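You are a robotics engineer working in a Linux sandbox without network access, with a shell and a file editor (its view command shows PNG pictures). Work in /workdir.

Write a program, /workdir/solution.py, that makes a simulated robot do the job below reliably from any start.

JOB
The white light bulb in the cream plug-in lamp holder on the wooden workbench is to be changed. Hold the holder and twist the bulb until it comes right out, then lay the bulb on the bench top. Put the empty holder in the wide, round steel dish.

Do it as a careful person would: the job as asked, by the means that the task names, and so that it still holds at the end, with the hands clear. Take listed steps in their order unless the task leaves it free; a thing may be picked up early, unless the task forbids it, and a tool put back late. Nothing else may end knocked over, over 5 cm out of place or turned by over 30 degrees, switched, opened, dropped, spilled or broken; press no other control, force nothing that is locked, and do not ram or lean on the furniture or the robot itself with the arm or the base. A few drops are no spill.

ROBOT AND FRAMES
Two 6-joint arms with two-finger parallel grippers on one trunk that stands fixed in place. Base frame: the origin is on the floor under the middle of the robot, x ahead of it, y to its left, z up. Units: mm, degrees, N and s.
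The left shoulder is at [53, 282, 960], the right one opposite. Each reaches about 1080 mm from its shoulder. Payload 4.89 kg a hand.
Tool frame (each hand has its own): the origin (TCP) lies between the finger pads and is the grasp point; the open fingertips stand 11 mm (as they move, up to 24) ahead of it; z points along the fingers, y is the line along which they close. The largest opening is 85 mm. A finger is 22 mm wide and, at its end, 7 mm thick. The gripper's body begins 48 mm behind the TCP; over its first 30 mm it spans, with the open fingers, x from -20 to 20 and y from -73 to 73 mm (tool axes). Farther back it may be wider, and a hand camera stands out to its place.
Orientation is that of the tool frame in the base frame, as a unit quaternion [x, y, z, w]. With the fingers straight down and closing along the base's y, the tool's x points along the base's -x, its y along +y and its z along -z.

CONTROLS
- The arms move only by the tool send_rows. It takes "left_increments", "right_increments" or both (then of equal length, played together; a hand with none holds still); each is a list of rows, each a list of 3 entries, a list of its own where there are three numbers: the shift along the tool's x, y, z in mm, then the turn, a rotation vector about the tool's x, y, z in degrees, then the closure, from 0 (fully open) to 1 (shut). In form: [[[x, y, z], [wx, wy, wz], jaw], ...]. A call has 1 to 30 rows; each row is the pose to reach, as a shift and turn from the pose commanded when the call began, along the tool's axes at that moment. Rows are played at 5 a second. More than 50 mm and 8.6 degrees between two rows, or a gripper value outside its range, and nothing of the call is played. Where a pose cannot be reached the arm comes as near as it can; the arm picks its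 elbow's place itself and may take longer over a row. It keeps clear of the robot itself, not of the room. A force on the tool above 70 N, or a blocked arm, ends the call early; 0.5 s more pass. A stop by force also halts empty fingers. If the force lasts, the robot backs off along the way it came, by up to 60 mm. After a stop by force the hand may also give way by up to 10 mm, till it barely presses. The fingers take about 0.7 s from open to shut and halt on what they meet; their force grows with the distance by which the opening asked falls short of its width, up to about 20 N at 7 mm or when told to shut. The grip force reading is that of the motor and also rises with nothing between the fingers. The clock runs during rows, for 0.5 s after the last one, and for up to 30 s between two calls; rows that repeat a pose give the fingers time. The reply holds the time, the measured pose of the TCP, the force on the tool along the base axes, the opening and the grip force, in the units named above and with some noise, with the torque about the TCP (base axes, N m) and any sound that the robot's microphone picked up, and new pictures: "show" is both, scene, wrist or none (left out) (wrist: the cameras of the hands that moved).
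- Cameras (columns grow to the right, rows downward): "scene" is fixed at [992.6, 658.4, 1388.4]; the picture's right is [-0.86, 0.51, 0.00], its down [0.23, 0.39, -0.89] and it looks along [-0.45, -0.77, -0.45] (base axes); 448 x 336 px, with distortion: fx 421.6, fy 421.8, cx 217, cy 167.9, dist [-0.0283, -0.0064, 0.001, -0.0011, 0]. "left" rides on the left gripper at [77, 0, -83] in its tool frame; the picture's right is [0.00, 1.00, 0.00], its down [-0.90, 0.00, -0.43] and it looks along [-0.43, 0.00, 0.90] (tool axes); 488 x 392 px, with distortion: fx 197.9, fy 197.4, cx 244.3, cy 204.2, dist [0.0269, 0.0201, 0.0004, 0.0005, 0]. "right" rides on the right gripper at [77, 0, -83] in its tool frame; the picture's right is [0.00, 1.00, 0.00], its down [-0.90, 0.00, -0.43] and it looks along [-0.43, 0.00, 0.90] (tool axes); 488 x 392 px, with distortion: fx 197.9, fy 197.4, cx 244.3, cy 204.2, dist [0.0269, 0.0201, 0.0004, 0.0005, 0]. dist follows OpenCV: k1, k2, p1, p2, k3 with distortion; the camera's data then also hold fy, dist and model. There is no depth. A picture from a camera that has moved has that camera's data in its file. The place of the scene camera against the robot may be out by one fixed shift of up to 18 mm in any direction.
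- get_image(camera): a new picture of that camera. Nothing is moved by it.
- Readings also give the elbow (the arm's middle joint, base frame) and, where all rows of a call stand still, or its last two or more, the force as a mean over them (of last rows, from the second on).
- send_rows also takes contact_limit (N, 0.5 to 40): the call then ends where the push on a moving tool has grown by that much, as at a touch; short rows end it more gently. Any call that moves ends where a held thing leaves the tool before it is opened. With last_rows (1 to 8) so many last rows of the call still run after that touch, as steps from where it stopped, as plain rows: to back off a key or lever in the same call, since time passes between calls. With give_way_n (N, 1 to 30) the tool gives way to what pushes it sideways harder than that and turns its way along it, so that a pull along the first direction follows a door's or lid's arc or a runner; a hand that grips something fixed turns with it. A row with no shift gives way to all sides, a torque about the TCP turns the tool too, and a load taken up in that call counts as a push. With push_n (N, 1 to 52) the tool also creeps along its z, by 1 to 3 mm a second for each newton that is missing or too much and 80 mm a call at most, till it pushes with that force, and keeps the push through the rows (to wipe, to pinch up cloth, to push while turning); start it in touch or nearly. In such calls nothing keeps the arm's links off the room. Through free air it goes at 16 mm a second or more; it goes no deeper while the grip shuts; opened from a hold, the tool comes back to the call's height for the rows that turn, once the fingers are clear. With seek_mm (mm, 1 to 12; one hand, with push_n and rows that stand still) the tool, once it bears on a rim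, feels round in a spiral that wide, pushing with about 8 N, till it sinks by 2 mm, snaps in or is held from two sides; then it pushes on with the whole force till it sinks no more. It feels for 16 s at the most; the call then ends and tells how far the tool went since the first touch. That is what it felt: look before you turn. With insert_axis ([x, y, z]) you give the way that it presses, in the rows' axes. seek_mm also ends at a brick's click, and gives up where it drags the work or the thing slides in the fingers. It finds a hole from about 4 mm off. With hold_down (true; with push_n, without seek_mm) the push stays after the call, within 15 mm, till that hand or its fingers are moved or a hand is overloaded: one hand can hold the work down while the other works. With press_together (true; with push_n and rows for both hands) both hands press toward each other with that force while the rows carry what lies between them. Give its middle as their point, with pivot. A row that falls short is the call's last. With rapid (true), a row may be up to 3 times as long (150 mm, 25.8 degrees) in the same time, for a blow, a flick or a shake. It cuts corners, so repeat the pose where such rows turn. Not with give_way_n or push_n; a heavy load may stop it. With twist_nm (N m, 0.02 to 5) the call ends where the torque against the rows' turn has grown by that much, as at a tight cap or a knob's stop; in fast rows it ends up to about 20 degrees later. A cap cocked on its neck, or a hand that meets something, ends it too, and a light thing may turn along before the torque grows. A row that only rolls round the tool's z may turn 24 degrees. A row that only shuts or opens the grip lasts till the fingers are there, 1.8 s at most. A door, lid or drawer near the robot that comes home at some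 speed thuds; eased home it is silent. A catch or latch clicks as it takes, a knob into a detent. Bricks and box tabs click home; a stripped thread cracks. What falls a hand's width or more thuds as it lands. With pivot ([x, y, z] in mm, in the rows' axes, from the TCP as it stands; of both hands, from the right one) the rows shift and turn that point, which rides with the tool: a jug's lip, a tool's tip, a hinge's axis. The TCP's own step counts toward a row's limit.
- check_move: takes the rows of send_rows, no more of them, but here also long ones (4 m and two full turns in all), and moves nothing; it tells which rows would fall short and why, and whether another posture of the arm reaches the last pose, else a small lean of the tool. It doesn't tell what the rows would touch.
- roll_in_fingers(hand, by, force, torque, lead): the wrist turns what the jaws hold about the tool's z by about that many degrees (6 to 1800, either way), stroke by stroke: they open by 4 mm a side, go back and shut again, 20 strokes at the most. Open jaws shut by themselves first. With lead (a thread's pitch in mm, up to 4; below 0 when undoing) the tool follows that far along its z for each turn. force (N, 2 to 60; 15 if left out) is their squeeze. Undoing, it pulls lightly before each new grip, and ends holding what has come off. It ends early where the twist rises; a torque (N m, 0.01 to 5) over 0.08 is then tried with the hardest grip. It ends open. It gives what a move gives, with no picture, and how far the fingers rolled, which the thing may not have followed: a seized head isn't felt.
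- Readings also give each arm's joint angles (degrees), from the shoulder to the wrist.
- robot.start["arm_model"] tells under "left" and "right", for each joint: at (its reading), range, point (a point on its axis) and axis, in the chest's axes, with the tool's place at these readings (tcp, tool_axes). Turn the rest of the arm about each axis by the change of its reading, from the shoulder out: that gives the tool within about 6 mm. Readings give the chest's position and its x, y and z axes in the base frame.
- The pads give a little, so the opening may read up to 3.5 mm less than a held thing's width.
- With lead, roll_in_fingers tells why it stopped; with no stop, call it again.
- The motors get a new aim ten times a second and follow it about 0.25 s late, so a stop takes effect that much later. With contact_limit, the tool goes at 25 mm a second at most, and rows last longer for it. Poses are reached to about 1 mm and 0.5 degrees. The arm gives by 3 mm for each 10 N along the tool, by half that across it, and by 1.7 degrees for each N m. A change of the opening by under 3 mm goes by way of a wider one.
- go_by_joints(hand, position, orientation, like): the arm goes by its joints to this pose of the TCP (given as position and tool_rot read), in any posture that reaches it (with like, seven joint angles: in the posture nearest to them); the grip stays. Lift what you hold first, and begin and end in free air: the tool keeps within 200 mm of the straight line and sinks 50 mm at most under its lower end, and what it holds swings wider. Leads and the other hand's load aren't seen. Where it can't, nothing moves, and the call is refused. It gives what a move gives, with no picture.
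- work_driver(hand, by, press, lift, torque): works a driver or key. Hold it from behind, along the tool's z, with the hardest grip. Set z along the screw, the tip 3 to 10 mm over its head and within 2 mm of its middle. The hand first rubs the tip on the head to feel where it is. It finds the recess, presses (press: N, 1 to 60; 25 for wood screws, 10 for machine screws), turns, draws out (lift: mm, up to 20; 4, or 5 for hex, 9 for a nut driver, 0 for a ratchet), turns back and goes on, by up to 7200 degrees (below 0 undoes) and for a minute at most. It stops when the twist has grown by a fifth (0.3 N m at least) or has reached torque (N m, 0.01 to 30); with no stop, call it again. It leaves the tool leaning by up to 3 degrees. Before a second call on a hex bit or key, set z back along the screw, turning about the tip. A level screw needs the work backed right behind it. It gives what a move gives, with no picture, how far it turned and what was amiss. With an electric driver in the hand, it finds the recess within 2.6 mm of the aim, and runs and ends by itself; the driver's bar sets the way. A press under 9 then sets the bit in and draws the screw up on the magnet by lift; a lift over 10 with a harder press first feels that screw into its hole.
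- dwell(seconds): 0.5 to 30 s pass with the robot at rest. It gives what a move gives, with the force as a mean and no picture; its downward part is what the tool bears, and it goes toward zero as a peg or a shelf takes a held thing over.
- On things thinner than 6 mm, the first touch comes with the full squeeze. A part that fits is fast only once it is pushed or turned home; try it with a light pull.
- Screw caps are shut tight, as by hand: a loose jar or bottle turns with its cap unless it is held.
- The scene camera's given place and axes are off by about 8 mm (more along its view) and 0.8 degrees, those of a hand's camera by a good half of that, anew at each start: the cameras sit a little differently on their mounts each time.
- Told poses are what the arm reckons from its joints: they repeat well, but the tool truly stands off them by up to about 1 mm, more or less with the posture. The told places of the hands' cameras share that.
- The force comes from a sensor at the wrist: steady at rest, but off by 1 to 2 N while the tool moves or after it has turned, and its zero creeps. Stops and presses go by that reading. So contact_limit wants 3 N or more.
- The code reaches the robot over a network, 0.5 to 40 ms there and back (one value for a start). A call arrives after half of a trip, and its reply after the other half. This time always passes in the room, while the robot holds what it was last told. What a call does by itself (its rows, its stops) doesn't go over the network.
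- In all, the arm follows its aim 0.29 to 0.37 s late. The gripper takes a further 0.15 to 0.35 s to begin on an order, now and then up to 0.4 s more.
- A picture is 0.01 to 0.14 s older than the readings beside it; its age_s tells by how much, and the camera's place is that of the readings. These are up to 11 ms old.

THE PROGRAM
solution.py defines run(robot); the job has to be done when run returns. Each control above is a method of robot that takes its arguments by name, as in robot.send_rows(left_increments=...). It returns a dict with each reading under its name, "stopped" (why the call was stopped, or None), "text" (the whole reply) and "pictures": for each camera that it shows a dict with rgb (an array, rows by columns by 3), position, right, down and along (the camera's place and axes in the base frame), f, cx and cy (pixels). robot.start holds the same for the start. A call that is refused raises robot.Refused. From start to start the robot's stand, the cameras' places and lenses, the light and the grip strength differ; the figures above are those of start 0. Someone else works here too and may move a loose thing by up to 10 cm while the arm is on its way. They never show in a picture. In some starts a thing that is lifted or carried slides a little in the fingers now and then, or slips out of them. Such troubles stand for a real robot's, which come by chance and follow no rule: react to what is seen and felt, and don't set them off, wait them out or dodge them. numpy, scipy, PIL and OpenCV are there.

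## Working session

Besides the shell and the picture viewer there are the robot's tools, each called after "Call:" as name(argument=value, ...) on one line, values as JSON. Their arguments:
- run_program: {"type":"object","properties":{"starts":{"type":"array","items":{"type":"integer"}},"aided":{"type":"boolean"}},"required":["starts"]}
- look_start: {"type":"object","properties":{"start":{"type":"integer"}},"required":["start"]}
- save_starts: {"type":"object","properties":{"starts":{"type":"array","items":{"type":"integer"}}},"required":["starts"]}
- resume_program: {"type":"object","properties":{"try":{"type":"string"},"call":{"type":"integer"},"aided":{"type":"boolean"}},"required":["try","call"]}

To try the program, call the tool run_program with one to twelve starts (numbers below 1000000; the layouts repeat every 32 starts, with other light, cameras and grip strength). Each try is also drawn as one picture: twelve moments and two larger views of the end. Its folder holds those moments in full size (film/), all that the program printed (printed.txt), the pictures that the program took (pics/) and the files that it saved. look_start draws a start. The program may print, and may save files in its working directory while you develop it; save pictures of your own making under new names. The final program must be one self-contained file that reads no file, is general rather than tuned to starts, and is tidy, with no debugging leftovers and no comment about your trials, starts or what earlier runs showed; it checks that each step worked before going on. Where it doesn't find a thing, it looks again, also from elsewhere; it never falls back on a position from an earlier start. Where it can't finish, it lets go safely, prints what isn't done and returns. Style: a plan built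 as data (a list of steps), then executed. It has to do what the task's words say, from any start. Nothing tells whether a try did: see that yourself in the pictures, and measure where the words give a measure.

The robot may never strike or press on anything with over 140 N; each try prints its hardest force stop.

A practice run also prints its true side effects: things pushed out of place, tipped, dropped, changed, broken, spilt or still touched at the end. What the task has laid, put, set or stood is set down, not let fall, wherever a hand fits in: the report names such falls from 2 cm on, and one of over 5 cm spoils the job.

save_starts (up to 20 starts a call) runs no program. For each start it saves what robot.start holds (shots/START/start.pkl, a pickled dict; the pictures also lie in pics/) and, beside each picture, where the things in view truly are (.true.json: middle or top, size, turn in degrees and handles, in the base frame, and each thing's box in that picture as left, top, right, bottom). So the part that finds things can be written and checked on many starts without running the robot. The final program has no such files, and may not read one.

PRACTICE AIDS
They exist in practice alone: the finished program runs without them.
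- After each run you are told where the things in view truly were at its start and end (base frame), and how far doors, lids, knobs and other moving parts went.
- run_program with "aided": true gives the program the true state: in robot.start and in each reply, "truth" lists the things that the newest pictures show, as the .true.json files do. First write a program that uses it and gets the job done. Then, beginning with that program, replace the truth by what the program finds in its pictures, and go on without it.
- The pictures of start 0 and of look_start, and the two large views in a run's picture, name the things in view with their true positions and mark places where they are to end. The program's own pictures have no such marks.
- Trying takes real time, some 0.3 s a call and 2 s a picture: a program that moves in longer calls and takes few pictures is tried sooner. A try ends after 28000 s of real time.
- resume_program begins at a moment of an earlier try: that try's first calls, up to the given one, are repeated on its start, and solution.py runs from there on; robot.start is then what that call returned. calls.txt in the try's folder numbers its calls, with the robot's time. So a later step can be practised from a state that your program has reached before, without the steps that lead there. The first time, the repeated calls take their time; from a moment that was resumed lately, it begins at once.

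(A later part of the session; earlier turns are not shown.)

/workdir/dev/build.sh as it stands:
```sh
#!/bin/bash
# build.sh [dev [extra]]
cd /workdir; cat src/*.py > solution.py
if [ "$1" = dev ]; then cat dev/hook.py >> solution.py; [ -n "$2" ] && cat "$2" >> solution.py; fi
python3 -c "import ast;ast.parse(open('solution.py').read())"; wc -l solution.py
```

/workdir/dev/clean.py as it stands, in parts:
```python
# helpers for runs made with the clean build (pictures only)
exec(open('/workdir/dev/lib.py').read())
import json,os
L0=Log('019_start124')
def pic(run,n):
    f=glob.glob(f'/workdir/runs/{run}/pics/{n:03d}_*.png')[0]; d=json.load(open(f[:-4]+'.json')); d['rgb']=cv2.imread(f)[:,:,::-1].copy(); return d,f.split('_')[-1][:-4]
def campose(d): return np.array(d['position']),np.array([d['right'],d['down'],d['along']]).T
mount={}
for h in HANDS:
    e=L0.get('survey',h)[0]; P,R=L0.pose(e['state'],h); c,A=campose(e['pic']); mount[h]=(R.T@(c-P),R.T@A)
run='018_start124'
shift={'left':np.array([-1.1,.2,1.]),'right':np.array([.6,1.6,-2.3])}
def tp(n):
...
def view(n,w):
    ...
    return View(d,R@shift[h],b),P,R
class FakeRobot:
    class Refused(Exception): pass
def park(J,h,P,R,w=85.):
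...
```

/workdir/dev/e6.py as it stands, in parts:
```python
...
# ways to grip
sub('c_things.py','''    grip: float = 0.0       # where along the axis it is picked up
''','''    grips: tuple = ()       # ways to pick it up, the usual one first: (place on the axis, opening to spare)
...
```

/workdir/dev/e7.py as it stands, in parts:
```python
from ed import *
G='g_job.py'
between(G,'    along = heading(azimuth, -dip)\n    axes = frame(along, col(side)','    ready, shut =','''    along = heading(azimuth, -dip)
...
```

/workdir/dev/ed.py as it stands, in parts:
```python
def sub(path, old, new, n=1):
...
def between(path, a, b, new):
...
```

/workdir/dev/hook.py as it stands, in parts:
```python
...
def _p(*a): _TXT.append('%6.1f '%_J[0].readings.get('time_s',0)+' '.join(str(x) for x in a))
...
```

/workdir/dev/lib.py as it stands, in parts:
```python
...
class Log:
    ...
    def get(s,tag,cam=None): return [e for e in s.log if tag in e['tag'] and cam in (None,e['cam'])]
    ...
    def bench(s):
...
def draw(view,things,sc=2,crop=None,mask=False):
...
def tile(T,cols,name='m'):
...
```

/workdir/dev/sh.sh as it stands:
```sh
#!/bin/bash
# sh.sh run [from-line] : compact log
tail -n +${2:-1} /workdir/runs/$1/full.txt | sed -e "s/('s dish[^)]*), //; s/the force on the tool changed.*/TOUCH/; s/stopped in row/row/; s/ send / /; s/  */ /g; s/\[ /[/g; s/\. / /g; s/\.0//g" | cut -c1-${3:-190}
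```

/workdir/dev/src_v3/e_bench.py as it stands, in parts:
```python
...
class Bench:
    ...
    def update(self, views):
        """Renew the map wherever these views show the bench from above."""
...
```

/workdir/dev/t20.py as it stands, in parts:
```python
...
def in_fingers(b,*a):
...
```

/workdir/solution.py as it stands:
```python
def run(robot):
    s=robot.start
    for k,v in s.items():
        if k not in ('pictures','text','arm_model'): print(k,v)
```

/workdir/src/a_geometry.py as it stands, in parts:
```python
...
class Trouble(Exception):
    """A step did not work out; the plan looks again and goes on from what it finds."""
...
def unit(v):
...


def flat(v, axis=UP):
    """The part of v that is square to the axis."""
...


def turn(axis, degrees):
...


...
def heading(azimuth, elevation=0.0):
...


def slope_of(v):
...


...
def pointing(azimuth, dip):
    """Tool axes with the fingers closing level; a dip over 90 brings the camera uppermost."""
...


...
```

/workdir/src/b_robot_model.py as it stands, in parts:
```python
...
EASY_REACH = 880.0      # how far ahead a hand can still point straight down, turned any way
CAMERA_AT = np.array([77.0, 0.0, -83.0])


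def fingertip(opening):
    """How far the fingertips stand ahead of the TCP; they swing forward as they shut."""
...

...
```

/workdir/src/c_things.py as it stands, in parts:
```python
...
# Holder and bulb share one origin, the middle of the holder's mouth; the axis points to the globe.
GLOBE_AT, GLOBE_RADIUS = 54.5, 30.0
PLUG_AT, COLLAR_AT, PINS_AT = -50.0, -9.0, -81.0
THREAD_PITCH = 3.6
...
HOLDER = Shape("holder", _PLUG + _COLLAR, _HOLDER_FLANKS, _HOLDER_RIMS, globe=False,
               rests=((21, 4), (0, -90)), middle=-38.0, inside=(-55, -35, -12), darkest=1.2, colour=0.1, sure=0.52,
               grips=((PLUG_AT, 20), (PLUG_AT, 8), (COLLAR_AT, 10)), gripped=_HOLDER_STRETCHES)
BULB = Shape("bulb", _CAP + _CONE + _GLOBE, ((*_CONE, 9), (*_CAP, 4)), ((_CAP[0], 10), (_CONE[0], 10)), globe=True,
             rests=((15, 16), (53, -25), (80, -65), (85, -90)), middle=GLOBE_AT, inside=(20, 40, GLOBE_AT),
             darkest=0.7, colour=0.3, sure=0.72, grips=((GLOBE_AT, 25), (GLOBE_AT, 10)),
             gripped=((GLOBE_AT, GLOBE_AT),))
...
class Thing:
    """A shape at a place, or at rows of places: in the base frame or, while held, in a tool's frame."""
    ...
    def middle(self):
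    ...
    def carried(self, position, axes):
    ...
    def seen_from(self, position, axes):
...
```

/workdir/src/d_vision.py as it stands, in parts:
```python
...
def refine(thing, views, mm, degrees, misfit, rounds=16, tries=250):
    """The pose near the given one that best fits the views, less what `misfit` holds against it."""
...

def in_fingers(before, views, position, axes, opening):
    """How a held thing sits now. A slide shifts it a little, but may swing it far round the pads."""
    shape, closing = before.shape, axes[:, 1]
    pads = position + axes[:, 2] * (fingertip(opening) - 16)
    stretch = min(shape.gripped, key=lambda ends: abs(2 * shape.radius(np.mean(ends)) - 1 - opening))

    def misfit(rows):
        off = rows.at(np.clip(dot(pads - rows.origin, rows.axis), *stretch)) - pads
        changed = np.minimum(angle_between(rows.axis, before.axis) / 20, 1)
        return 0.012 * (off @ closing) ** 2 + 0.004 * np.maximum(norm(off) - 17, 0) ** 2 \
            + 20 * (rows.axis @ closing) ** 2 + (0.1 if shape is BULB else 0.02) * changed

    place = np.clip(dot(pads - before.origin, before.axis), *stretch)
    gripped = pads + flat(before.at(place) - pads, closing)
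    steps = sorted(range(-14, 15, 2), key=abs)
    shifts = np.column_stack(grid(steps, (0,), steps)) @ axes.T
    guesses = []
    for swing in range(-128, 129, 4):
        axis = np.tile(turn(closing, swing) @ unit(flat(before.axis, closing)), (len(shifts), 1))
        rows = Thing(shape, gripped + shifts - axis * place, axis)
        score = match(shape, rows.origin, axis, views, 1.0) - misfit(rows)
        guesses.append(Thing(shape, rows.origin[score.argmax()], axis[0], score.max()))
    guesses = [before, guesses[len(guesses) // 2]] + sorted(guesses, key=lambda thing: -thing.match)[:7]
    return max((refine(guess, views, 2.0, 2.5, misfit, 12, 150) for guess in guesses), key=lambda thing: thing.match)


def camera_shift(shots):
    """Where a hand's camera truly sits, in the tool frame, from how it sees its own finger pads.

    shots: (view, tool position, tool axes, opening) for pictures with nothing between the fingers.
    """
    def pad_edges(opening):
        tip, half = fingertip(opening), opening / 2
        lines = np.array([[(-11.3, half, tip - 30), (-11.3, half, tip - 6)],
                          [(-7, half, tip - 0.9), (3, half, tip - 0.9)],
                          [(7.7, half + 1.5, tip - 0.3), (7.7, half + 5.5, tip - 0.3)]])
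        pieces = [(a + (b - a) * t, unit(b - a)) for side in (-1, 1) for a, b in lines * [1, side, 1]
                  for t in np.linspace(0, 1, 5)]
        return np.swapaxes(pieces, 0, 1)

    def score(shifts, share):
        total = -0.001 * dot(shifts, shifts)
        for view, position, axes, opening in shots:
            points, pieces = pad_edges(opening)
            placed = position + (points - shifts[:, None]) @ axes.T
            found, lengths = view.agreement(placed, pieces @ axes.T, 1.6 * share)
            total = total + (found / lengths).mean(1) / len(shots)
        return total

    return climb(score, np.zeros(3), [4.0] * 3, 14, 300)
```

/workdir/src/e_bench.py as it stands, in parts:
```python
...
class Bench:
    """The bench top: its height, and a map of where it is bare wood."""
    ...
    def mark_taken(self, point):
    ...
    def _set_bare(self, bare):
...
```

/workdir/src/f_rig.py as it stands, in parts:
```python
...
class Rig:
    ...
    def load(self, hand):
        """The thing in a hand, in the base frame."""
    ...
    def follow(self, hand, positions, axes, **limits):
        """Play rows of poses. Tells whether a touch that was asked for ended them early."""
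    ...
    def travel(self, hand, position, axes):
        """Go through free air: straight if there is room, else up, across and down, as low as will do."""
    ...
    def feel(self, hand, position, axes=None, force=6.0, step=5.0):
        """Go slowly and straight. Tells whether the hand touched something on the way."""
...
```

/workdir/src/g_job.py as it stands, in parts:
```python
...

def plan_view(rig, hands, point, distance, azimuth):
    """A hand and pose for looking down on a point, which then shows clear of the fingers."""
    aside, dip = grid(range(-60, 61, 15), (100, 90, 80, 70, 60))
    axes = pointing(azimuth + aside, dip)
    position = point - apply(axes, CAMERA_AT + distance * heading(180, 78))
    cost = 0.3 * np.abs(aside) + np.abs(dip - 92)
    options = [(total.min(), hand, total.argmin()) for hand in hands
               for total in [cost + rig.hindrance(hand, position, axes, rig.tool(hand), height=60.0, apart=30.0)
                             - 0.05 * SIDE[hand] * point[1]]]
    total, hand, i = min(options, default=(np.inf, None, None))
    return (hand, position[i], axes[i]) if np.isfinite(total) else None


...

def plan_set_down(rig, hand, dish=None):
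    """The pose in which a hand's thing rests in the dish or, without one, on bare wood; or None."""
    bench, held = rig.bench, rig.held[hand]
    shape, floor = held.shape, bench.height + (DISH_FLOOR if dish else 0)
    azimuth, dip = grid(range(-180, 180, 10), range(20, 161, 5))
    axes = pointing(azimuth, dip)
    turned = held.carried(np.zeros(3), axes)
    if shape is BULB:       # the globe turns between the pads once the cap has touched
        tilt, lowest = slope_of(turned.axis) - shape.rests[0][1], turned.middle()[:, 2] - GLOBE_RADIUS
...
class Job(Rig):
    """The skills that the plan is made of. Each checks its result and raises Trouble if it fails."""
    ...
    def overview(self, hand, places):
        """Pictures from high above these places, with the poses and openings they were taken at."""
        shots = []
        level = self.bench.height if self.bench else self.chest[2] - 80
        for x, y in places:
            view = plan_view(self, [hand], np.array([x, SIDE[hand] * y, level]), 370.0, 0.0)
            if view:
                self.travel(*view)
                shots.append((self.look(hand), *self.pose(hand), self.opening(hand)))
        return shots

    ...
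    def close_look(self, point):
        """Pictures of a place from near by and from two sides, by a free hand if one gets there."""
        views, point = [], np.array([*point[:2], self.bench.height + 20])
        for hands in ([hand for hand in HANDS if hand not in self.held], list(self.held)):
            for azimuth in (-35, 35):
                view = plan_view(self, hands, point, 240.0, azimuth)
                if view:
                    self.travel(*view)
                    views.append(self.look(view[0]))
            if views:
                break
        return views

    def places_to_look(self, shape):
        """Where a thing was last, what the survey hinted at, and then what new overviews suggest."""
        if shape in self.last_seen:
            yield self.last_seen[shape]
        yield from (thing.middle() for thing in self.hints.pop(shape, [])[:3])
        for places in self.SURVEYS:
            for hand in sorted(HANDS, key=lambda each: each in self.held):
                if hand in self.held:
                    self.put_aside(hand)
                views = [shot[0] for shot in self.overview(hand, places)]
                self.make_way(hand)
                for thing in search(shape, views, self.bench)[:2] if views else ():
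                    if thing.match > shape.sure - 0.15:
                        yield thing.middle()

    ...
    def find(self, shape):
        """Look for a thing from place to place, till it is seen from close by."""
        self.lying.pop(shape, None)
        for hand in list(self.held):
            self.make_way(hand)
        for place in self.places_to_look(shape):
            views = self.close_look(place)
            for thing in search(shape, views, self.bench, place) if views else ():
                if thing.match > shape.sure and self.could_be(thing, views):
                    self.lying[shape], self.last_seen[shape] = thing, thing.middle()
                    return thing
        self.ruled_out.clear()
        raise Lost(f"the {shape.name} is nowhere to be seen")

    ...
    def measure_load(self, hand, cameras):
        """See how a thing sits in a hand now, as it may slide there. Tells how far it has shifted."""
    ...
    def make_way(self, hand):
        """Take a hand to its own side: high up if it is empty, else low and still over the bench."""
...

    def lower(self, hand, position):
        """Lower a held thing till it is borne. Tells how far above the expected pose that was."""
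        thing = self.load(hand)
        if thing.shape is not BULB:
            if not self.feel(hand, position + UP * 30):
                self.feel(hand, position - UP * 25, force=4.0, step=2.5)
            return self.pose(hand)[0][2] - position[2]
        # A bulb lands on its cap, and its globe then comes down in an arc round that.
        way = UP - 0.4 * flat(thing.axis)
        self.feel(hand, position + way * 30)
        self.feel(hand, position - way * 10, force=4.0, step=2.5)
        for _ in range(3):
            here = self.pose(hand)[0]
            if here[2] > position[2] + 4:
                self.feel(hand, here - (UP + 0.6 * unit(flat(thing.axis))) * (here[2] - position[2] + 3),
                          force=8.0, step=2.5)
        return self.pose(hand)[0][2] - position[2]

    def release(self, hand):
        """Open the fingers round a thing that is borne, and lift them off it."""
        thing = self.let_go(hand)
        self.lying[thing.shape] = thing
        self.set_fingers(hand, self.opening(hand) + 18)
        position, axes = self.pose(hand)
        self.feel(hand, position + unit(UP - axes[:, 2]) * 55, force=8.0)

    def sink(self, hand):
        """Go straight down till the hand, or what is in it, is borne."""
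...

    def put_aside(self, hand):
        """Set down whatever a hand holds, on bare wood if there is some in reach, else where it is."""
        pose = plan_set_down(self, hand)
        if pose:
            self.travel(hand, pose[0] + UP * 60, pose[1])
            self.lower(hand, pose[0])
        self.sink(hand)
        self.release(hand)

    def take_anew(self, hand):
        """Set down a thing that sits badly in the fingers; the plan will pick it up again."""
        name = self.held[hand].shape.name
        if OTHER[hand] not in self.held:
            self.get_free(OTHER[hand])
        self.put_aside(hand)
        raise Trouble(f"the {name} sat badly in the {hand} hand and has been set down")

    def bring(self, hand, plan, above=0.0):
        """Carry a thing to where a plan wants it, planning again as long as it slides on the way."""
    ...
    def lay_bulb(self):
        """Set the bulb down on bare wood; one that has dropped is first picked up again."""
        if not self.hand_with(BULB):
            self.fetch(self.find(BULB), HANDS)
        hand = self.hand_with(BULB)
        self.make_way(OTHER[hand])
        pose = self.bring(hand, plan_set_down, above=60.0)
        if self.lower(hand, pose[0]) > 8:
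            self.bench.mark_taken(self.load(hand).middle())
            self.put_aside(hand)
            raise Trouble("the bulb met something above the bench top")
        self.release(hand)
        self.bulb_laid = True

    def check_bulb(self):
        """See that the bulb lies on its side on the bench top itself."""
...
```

Call:
resume_program(try="018_start124", call=77, aided=true)

```text
start 124: the program ran to its end; ended at 219 s after 0 calls; force stops 0; side effects: lamp holder is still touched; picture: runs/021_start124/film.png
truly, at the start (base frame, mm): plug-in lamp holder middle [923.0, 133.0, 901.0], turned 56.0 degrees; steel parts dish middle [880.0, -200.0, 901.0], turned 0.0 degrees
truly, at the end (base frame, mm): plug-in lamp holder middle [866.0, 258.0, 956.0], turned -94.0 degrees; steel parts dish middle [880.0, -200.0, 901.0], turned 0.0 degrees; light bulb middle [910.0, 263.0, 905.0], turned -115.0 degrees; bare pine moulding middle [963.0, 350.0, 888.0], turned 90.0 degrees; ink pad middle [948.0, -380.0, 888.0], turned 0.0 degrees; order card middle [793.0, -350.0, 880.0], turned -96.0 degrees; rubber stamp middle [948.0, -510.0, 919.0], turned -85.0 degrees; pencil middle [773.0, 30.0, 884.0], turned -82.0 degrees; order card middle [818.0, -510.0, 880.0], turned -86.0 degrees; sanding block middle [848.0, 510.0, 895.0], turned -20.0 degrees; small glazed picture middle [958.0, -10.0, 887.0], turned -86.0 degrees; sponge middle [1108.0, -190.0, 896.0]; parcel scale tare button middle [1102.0, -525.0, 899.0], slid to -0.0 (shut 0.0, open 2.0); foam wax pad middle [1068.0, 520.0, 889.0]; parcel scale middle [1188.0, -470.0, 889.0], turned -90.0 degrees; glass cleaner middle [1258.0, -250.0, 1015.0], turned -70.0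 degrees
truly, parts that move: vice jaw slides from 0 (shut) to 80 (open) mm: -0 at the start, -0 to -0 on the way, -0 at the end; vice screw bar turns from 0 (shut) to 200 (open) degrees: -0 at the start, -0 to -0 on the way, -0 at the end; parcel scale tare button slides from 0 (shut) to 2 (open) mm: -0 at the start, -0 to -0 on the way, -0 at the end
stopped stopped in row 3 (left hand): the force on the tool changed by as much as was asked; the commanded pose now lies on the row's line, as far along as the tool got
time_s 219.2
left_position [878.5, 256.4, 968.7]
left_tool_rot [0.085, 0.995, 0.004, -0.043]
left_wrist_force [0.0, 0.2, 0.8]
left_torque [-0.06, 0.01, 0.0]
left_gripper_width 32.5
left_gripper_force 29.5
left_joint angles [2.2, 56.3, 0.0, 30.5, 81.9, 90.6, -7.6]
left_elbow [412.8, 398.9, 1195.8]
right_position [903.2, -333.2, 1058.2]
right_tool_rot [-0.298, 0.951, 0.023, 0.079]
right_wrist_force [0.1, -1.3, -0.1]
right_torque [0.17, 0.02, 0.09]
right_gripper_width 85.2
right_gripper_force 0.0
right_joint angles [-4.9, 47.3, 0.0, 37.4, 92.1, 84.2, -39.3]
right_elbow [372.0, -440.0, 1248.1]
left joints allow a turn about the tool's z of [160.0, -180.0]
chest position [0.0, -0.1, 960.1]
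chest axes [[1.0, 0.0, 0.0], [0.0, 1.0, 0.0], [0.0, 0.0, 1.0]]
stopped in row 3 (left hand) the force on the tool changed by as much as was asked; the commanded pose now lies on the row's line, as far along as the tool got
truth [{'name': 'plug-in lamp holder', 'centre': [866.0, 258.0, 956.0], 'size': [42.0, 42.0, 81.0], 'yaw': -94.0, 'tilt': 89, 'foot_top_z': [929.0, 982.0]}, {'name': 'light bulb', 'centre': [910.0, 263.0, 905.0], 'size': [60.0, 60.0, 99.0], 'yaw': -115.0, 'tilt': 75, 'foot_top_z': [859.0, 951.0]}, {'name': 'bare pine moulding', 'centre': [963.0, 350.0, 888.0], 'size': [70.0, 420.0, 16.0], 'yaw': 90.0, 'tilt': 0, 'foot_top_z': [880.0, 896.0]}, {'name': 'sanding block', 'centre': [848.0, 510.0, 895.0], 'size': [110.0, 62.0, 30.0], 'yaw': -20.0, 'tilt': 0, 'foot_top_z': [880.0, 910.0]}, {'name': 'small glazed picture', 'centre': [958.0, -10.0, 887.0], 'size': [200.0, 250.0, 15.0], 'yaw': -86.0, 'tilt': 0, 'foot_top_z': [880.0, 895.0]}, {'name': 'foam wax pad', 'centre': [1068.0, 520.0, 889.0], 'corners': [[1055.0, 545.0, 889.0], [1043.0, 507.0, 889.0], [1081.0, 495.0, 889.0], [1093.0, 533.0, 889.0]], 'top_z': 898.0}, {'name': 'glue bottle', 'centre': [1268.0, 350.0, 967.0], 'size': [66.0, 42.0, 175.0], 'yaw': -75.0, 'tilt': 0, 'foot_top_z': [880.0, 1055.0]}, {'name': 'open wax tin', 'centre': [1188.0, 520.0, 895.0], 'size': [90.0, 90.0, 30.0], 'yaw': 0.0, 'tilt': 0, 'foot_top_z': [880.0, 910.0]}]
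```

```bash
cd /workdir; cat dev/ed.py; cp -r src dev/src_v4; cat dev/keys.py dev/scen.py dev/inject_body.py | head -120
```

```text
def sub(path, old, new, n=1):
    s=open('/workdir/src/'+path).read()
    assert s.count(old)==n, (path, old, s.count(old))
    open('/workdir/src/'+path,'w').write(s.replace(old,new))
def between(path, a, b, new):
    s=open('/workdir/src/'+path).read()
    assert s.count(a)==1,(a,s.count(a)); i=s.index(a); j=s.index(b,i)
    open('/workdir/src/'+path,'w').write(s[:i]+new+s[j:])
_KEYS={0: (495, 264, 1221, 512, -229, 1160), 1: (481, 289, 1188, 540, -151, 1148), 2: (479, 291, 1239, 519, -212, 1184), 3: (544, 259, 1179, 532, -177, 1183), 4: (542, 240, 1177, 513, -226, 1214), 5: (483, 284, 1219, 516, -217, 1192), 6: (575, 311, 1176, 545, -132, 1156), 7: (438, 180, 1222, 449, -154, 1208), 8: (516, 218, 1205, 520, -210, 1205), 9: (518, 214, 1161, 378, -90, 1236), 10: (539, 335, 1212, 525, -197, 1207), 11: (519, 212, 1204, 459, -120, 1225), 12: (562, 360, 1170, 530, -183, 1198), 13: (503, 248, 1205, 453, -140, 1232), 14: (492, 269, 1243, 520, -210, 1204), 15: (614, 302, 1142, 450, -151, 1214), 16: (547, 290, 1185, 458, -124, 1230), 17: (490, 274, 1242, 554, -237, 1168), 18: (600, 247, 1152, 446, -162, 1225), 19: (551, 349, 1152, 546, -129, 1136), 20: (568, 298, 1194, 522, -206, 1174), 21: (492, 268, 1162, 451, -147, 1232), 22: (489, 274, 1151, 544, -138, 1150), 23: (502, 248, 1236, 450, -151, 1233), 24: (471, 304, 1230, 456, -130, 1201), 25: (510, 233, 1180, 540, -152, 1136), 26: (495, 263, 1141, 444, -167, 1240), 27: (558, 229, 1145, 374, -103, 1239), 28: (534, 281, 1206, 439, -181, 1233), 29: (544, 248, 1158, 531, -179, 1145), 30: (429, 203, 1241, 444, -167, 1212), 31: (512, 229, 1182, 532, -178, 1160), 32: (488, 278, 1180, 537, -162, 1146),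 33: (483, 286, 1218, 517, -217, 1144)}
_SCEN={
 1:[('twist_bulb_out/bring/measure_load','get',0,'drop','l'),('twist_bulb_out/travel','sen',0,'drop','l')],
 10:[('hand_over/bring/measure_load','get',0,'drop','h'),('hand_over/close_on','sen',0,'drop','h')],
 3:[('lay_bulb/lower','sen',1,'drop','b')],
 13:[('lay_bulb/bring/measure_load','get',0,'drop','b')],
 5:[('twist_bulb_out/back_off','sen',0,'drop','l')],
 7:[('hand_over/close_on','sen',0,'drop','h'),('put_holder_in_dish/bring/travel','sen',0,'drop','h')],
}
# events: (tag that the call's stack must contain, control, how many such calls to skip, action, hand)
_EV=[]
def _drop(J,h):
    for c in (max(0,1-(J.opening(h)+16)/85),1.0):
        r=J.robot.send_rows(**{h+'_increments':[[[0,0,0],[0,0,0],c]]*3})
    J.readings.update(r)
def _do(J,act,arg):
    _p('INJECT',act,arg); print('inject',act,arg)
    if act=='drop':
        h=J.hand_with({'b':BULB,'h':HOLDER,'l':LAMP}[arg])
        if h: _drop(J,h)
    if act=='dish':
        J.lying[DISH].origin=J.lying[DISH].origin+np.array(arg); J.last_seen[DISH]=J.lying[DISH].origin
_c1=Rig.call
def _c2(self,control,**a):
    tag='/'.join(f.name for f in _tb.extract_stack() if f.name in Job.__dict__ or f.name in('travel','feel','back_off','set_fingers'))
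    if _EV and _EV[0][0] in tag and control[:3]==_EV[0][1]:
        if _EV[0][2]>0: _EV[0][2]-=1
        else:
            e=_EV.pop(0); _do(self,e[3],e[4])
    return _c1(self,control,**a)
Rig.call=_c2
_run2=run
def run(robot):
    k=np.array(list(robot.start['left_position'])+list(robot.start['right_position']))
    s=min(_KEYS,key=lambda s:np.abs(np.array(_KEYS[s])-k).sum())
    _EV[:]=[list(e) for e in _SCEN.get(s,[])]
    _run2(robot)
```

```bash
cd /workdir; cat > /tmp/e1.py <<'E'
exec(open('/workdir/dev/ed.py').read())
between('g_job.py','    def lower(self, hand, position):','    def release(self, hand):','''    def tip_down(self, hand, level):
        """A bulb lands on its cap. Go on down to this level in an arc round the cap, drawing it along a little."""
        here, axes = self.pose(hand)
        above = np.linspace(here[2] - level, -3, 14)
        span = np.sqrt(np.maximum(GLOBE_TO_TIP ** 2 - (GLOBE_RADIUS + above) ** 2, 0))
        arc = col(1.2 * (span - span[0])) * unit(flat(self.load(hand).axis)) + col(above - above[0]) * UP
        self.follow(hand, here + arc, np.tile(axes, (len(arc), 1, 1)), contact_limit=8.0)

    def lower(self, hand, position):
        """Lower a held thing till it is borne. Tells how far above the expected pose that was."""
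        thing = self.load(hand)
        way = UP - 0.4 * flat(thing.axis) if thing.shape is BULB else UP
        if not self.feel(hand, position + way * 30):
            self.feel(hand, position - way * 25, force=4.0, step=2.5)
        for _ in range(3):
            if thing.shape is BULB and self.pose(hand)[0][2] > position[2] + 4:
                self.tip_down(hand, position[2])
        return self.pose(hand)[0][2] - position[2]

''')
between('g_job.py','    def put_aside(self, hand):','    def take_anew(self, hand):','''    def set_down(self, hand):
        """Set down whatever a hand holds: on bare wood if it finds some, else where it is."""
        for _ in range(3):
            pose = plan_set_down(self, hand)
            if pose:
                self.travel(hand, pose[0] + UP * 60, pose[1])
                if abs(self.lower(hand, pose[0])) < 12:
                    break
                self.bench.mark_taken(self.load(hand).middle())
        else:
            self.sink(hand)
        self.release(hand)

''')
sub('g_job.py','''        pose = self.bring(hand, plan_set_down, above=60.0)
        if self.lower(hand, pose[0]) > 8:
            self.bench.mark_taken(self.load(hand).middle())
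            self.put_aside(hand)
            raise Trouble("the bulb met something above the bench top")
        self.release(hand)
''','''        self.bring(hand, plan_set_down, above=60.0)
        self.set_down(hand)
''')
s=open('/workdir/src/g_job.py').read(); open('/workdir/src/g_job.py','w').write(s.replace('put_aside','set_down'))
sub('g_job.py','''        self.lying.pop(shape, None)
        for hand in list(self.held):
            self.make_way(hand)
''','''        for hand in list(self.held):
            self.make_way(hand)
''')
sub('g_job.py','''        self.ruled_out.clear()
''','''        self.lying.pop(shape, None)
        self.ruled_out.clear()
''')
sub('c_things.py','GLOBE_AT, GLOBE_RADIUS = 54.5, 30.0\n','GLOBE_AT, GLOBE_RADIUS, GLOBE_TO_TIP = 54.5, 30.0, 68.0\n')
sub('g_job.py','''def plan_view(rig, hands, point, distance, azimuth):
    """A hand and pose for looking down on a point, which then shows clear of the fingers."""''','''def plan_view(rig, hands, point, sight, azimuth):
    """A hand and pose for looking down on a point. sight: from the camera to the point, in tool axes."""''')
sub('g_job.py','CAMERA_AT + distance * heading(180, 78))','CAMERA_AT + sight)')
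sub('g_job.py','level]), 370.0, 0.0)','level]), 370 * PAST_FINGERS, 0.0)')
sub('g_job.py','''        for hands in ([hand for hand in HANDS if hand not in self.held], list(self.held)):
            for azimuth in (-35, 35):
                view = plan_view(self, hands, point, 240.0, azimuth)
''','''        free = [hand for hand in HANDS if hand not in self.held]
        for hands, sight in ((free, 240 * PAST_FINGERS), (free, 310 * PAST_FINGERS), (self.held, 240 * PAST_LOAD)):
            for azimuth in (-35, 35):
                view = plan_view(self, hands, point, sight, azimuth)
''')
sub('b_robot_model.py','CAMERA_AT = np.array([77.0, 0.0, -83.0])\n','CAMERA_AT = np.array([77.0, 0.0, -83.0])\nPAST_FINGERS, PAST_LOAD = heading(180, 78), heading(120, 58)     # the camera\'s free lines of sight, in tool axes\n')
E
python3 /tmp/e1.py; grep -n "put_aside\|set_down" src/*.py | head -30
cat > dev/t21.py <<'E'
exec(open('/workdir/dev/clean.py').read())
pairs=[[view(n,85.)[0] for n in ns] for ns in ((2,5),(7,10))]
B=Bench(pairs)
r=FakeRobot(); r.start=L0.start; J=Job(r); J.bench=B
e=L0.get('check_bulb')[0]; J.readings.update(e['state']); n,o,a=e['held']['left']; J.held['left']=Thing(HOLDER,o,a)
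park(J,'right',np.array([680.,-400,1180]),pointing(0,90))
for y in range(400,49,-50):
    row=''
    for x in range(750,1101,50):
        c=''
        for hands,sight in ((['right'],240*PAST_FINGERS),(['right'],310*PAST_FINGERS),(['left'],240*PAST_LOAD)):
            k=0
            for az in (-35,35):
                v=plan_view(J,hands,np.array([x,y,900.]),sight,az)
                if v: k+=1 if unit(v[1]+v[2]@CAMERA_AT-np.array([x,y,900.]))[2]>0.72 else 5
            c+='%x'%k
        row+=' '+c
    print(y,row)
E
python3 dev/t21.py
```

```text
src/g_job.py:136:def plan_set_down(rig, hand, dish=None):
src/g_job.py:176:    return plan_set_down(rig, hand, rig.lying[DISH])
src/g_job.py:254:                    self.set_down(hand)
src/g_job.py:385:            self.set_down(hand)
src/g_job.py:421:    def set_down(self, hand):
src/g_job.py:424:            pose = plan_set_down(self, hand)
src/g_job.py:439:        self.set_down(hand)
src/g_job.py:528:        self.bring(hand, plan_set_down, above=60.0)
src/g_job.py:529:        self.set_down(hand)
src/g_job.py:573:                self.set_down(hand)
400  012 002 002 002 002 006 00a 00a
350  122 012 002 002 002 006 00a 00a
300  222 122 012 002 002 006 00a 00a
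250  222 222 222 002 002 006 00a 00a
200  222 222 222 022 002 006 00a 00a
150  222 222 222 222 026 00a 00a 005
100  222 222 222 222 226 00a 00a 000
50  222 222 222 226 22a 02a 005 000
```

```bash
cd /workdir; cat > dev/t22.py <<'E'
exec(open('/workdir/dev/clean.py').read())
B=Bench([[view(n,85.)[0] for n in ns] for ns in ((2,5),(7,10))])
e=L0.get('check_bulb')[0]
pickle.dump(dict(bare=B.bare,model=L0.start['arm_model'],shift=shift,held=e['held']['left']),open('dev/state124.pkl','wb'))
E
python3 dev/t22.py
cat > dev/res1.py <<'E'
_run0=_run
def _body(robot):
    d=_pk.load(open('/workdir/dev/state124.pkl','rb')); robot.start['arm_model']=d['model']
    job=Job(robot); _J[0]=job; job.bench=Bench.__new__(Bench); job.bench.height=880.; job.bench._set_bare(d['bare']); job.camera_shift=d['shift']
    job.held['left']=Thing(HOLDER,*d['held'][1:]); job.gripped_at={'left':32.5,'right':59.}; job.closure={'left':1.,'right':1.}
    a=turn(np.array([0,1.,0]),-10)@np.array([0,0,-1.]); job.held['right']=Thing(BULB,np.array([-7,0,2.])-a*GLOBE_AT,a)
    job.lying[DISH]=Thing(DISH,np.array([880.,-200,880]),UP)
    job.measure_load('right',['right'])
    for extra in (0,35,30):
        P,R=job.pose('right'); R2=turn(R[:,1],-extra)@R
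        if (R2[2,2]>R[2,2]): R2=turn(R[:,1],extra)@R
        t=job.held['right'].carried(np.zeros(3),R2); pos=np.array([815.,200,910])-t.middle()
        job.travel('right',pos+UP*70,R2); job.measure_load('right',['right'])
        _p('LOWERED',job.lower('right',pos))
        job.feel('right',job.pose('right')[0]+UP*70,force=10.); job.measure_load('right',['right'])
    job.set_down('right'); job.check_bulb()
_run=_body
E
dev/build.sh dev dev/res1.py
```

```text
1612 solution.py
```

Call:
resume_program(try="018_start124", call=41, aided=true)

```text
start 124: the program crashed; ended at 145 s after 8 calls; force stops 0; side effects: lamp holder is still touched; bulb is still touched; picture: runs/022_start124/film.png
truly, at the start (base frame, mm): plug-in lamp holder middle [923.0, 133.0, 901.0], turned 56.0 degrees; steel parts dish middle [880.0, -200.0, 901.0], turned 0.0 degrees
truly, at the end (base frame, mm): plug-in lamp holder middle [879.0, 407.0, 946.0], turned 78.0 degrees; light bulb middle [816.0, 201.0, 973.0], turned 118.0 degrees; sanding block middle [848.0, 510.0, 895.0], turned -20.0 degrees; bare pine moulding middle [963.0, 350.0, 888.0], turned 90.0 degrees; foam wax pad middle [1068.0, 520.0, 889.0]; small glazed picture middle [958.0, -10.0, 887.0], turned -86.0 degrees; open wax tin middle [1188.0, 520.0, 895.0], turned 0.0 degrees; vice jaw middle [733.0, 770.0, 950.0], slid to -0.0 (shut 0.0, open 80.0); glue bottle middle [1268.0, 350.0, 967.0], turned -75.0 degrees; vice screw bar middle [658.0, 770.0, 926.0], turned to -0.0 degrees (shut 0.0, open 200.0)
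truly, parts that move: vice jaw slides from 0 (shut) to 80 (open) mm: -0 at the start, -0 to -0 on the way, -0 at the end; vice screw bar turns from 0 (shut) to 200 (open) degrees: -0 at the start, -0 to -0 on the way, -0 at the end
Traceback (most recent call last):
  File "solution.py", line 1592, in run
    try: _run(robot)
         ~~~~^^^^^^^
  File "solution.py", line 1608, in _body
    job.travel('right',pos+UP*70,R2); job.measure_load('right',['right'])
    ~~~~~~~~~~^^^^^^^^^^^^^^^^^^^^^^
  File "solution.py", line 878, in travel
    raise Trouble(f"there is no free way for the {hand} hand")
<run_path>.Trouble: there is no free way for the right hand
```

```bash
cd /workdir; dev/sh.sh 022_start124 1 220
```

```text
 131.2 #1 PIC 0 measure_load right [('holder', [879, 407, 946], 60), ('t bulb', [819, 209, 959], 44)]
 131.2 FIT bulb m=0.48 at [817 209.1 957.8] az -92 sl 44 err [-2 0.1 -1.2] shift 2
 133.1 #2 travel right 2 [814.7 203.1 986.6] z [-0 8 -6.] w 58.9 q [20 64 36 126 40 123.] F [2.3, -4.7, 0.9] 
 133.1 #3 PIC 1 measure_load right [('holder', [879, 407, 946], 60), ('t bulb', [817, 214, 967], 44)]
 133.1 FIT bulb m=0.50 at [815.7 214.3 966.4] az -93 sl 44 err [-1.3 0.3 -0.6] shift 1
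 136.4 #4 lower/feel right 10 [815.2 211.8 947.3] z [-0 8 -6.] w 58.9 q [21 66 36 130 40 123.] F [-0.1, 1, 0.2] 
 138.1 #5 lower/feel right 24 [814.9 209.8 940.5] z [0 8 -6.] w 58.9 q [21 67 38 131 40 123.] F [-0.1, -0.2, 0.2] row 6 (right hand): TOUCH
 141.7 #6 lower/tip_down right 15 [813.9 185 916.5] z [-0 8 -6.] w 58.9 q [19 65 44 134 39 121.] F [-0.5, -0.4, 3.5] 
 141.7 LOWERED -0.33195208394261044
 145.3 #7 feel right 15 [813.9 186 984.5] z [-0 8 -6.] w 58.9 q [19 62 41 127 39 121.] F [0.7, -1, -0.7] 
 145.3 #8 PIC 2 measure_load right [('holder', [879, 407, 946], 60), ('t bulb', [816, 201, 973], 73)]
 145.3 FIT bulb m=0.39 at [813.8 187.6 969.2] az -91 sl 48 err [-2.2 -13.4 -3.8] shift 12
```

```bash
cd /workdir; cat > dev/t23.py <<'E'
exec(open('/workdir/dev/lib.py').read())
d=pickle.load(open('dev/state124.pkl','rb'))
L=Log('022_start124'); T=[]
e=L.log[2]; v=L.view(e); P,R=L.pose(e['state'],'right'); n,o,a=e['held']['right']; before=Thing(BULB,o,a).carried(P,R)
s=in_fingers(before,[v],P,R,58.9); print(s.match,s.middle(),slope_of(s.axis))
ax=heading(-92,17); t=Thing(BULB,np.array([816,201,973.])-ax*35,ax); t2=refine(t,[v],2.,2.,lambda r:0.0); print(t.middle(),t2.match,t2.middle(),slope_of(t2.axis))
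tile([draw(v,[s],1.5),draw(v,[t2],1.5)],2)
E
python3 dev/t23.py
```

```text
0.38516404571558777 [813.4 174.5 983.6] 47.69513333554708
[815.3 182.4 978.7] 0.5980123446189618 [814.  182.8 977.1] 17.674072411109986
```

View /workdir/dev/m.png

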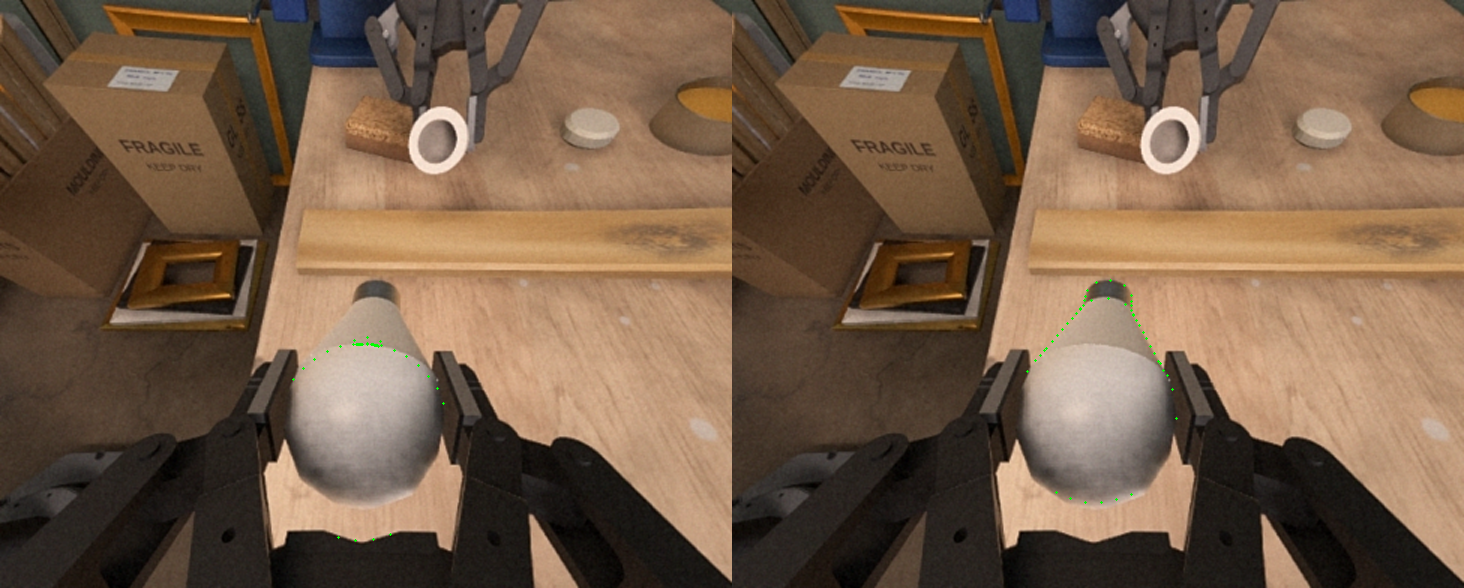

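```bash
cd /workdir; cat > dev/t23.py <<'E'
exec(open('/workdir/dev/lib.py').read())
L=Log('022_start124'); T=[]
e=L.log[2]; v=L.view(e); P,R=L.pose(e['state'],'right'); n,o,a=e['held']['right']; before=Thing(BULB,o,a).carried(P,R)
src=open('src/d_vision.py').read(); i=src.index('def in_fingers'); j=src.index('def camera_shift')
exec(src[i:j].replace("    guesses = [before,","    for g in guesses[16:49]: print('%.0f %.2f'%(slope_of(g.axis),g.match),g.middle())\n    guesses = [before,"))
s=in_fingers(before,[v],P,R,58.9)
ax=heading(-92,17); t=Thing(BULB,np.array([816,201,973.])-ax*35,ax); t2=refine(t,[v],2.,2.,lambda r:0.0); x=t2.seen_from(P,R); print(x.middle(),x.axis*100, fingertip(58.9)-16)
E
python3 dev/t23.py
```

```text
72 0.27 [813.9 181.8 969. ]
76 0.25 [813.9 182.3 966.2]
80 0.25 [813.9 182.3 966.2]
84 0.25 [813.9 182.3 966.2]
88 0.26 [813.9 174.5 986.4]
88 0.29 [813.9 181.8 969. ]
84 0.28 [813.9 180.2 970.2]
80 0.31 [813.9 181.4 971.8]
76 0.26 [813.9 182.3 966.2]
72 0.29 [813.9 181.4 971.8]
68 0.27 [813.9 182.3 966.2]
64 0.28 [813.9 182.3 966.2]
60 0.29 [813.9 182.3 966.2]
56 0.29 [813.9 175.  983.6]
52 0.31 [813.9 175.  983.6]
48 0.31 [813.9 175.  983.6]
44 0.33 [813.9 175.  983.6]
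40 0.27 [813.9 175.  983.6]
36 0.23 [813.9 182.3 966.2]
32 0.24 [813.9 182.7 980.6]
28 0.27 [813.9 183.2 977.9]
24 0.22 [813.9 182.  976.2]
20 0.21 [813.9 182.7 980.6]
16 0.23 [813.9 183.2 977.9]
12 0.25 [813.9 182.  976.2]
8 0.24 [813.9 174.5 986.4]
4 0.25 [813.9 182.  976.2]
0 0.24 [813.9 182.  976.2]
-4 0.21 [813.9 182.  976.2]
-8 0.24 [813.9 173.2 977.5]
-12 0.24 [813.9 173.2 977.5]
-16 0.23 [813.9 173.2 977.5]
-20 0.21 [813.9 173.7 974.8]
[-7.8  0.1  1.6] [-29.6  -9.6 -95. ] 3.352958208040789
```

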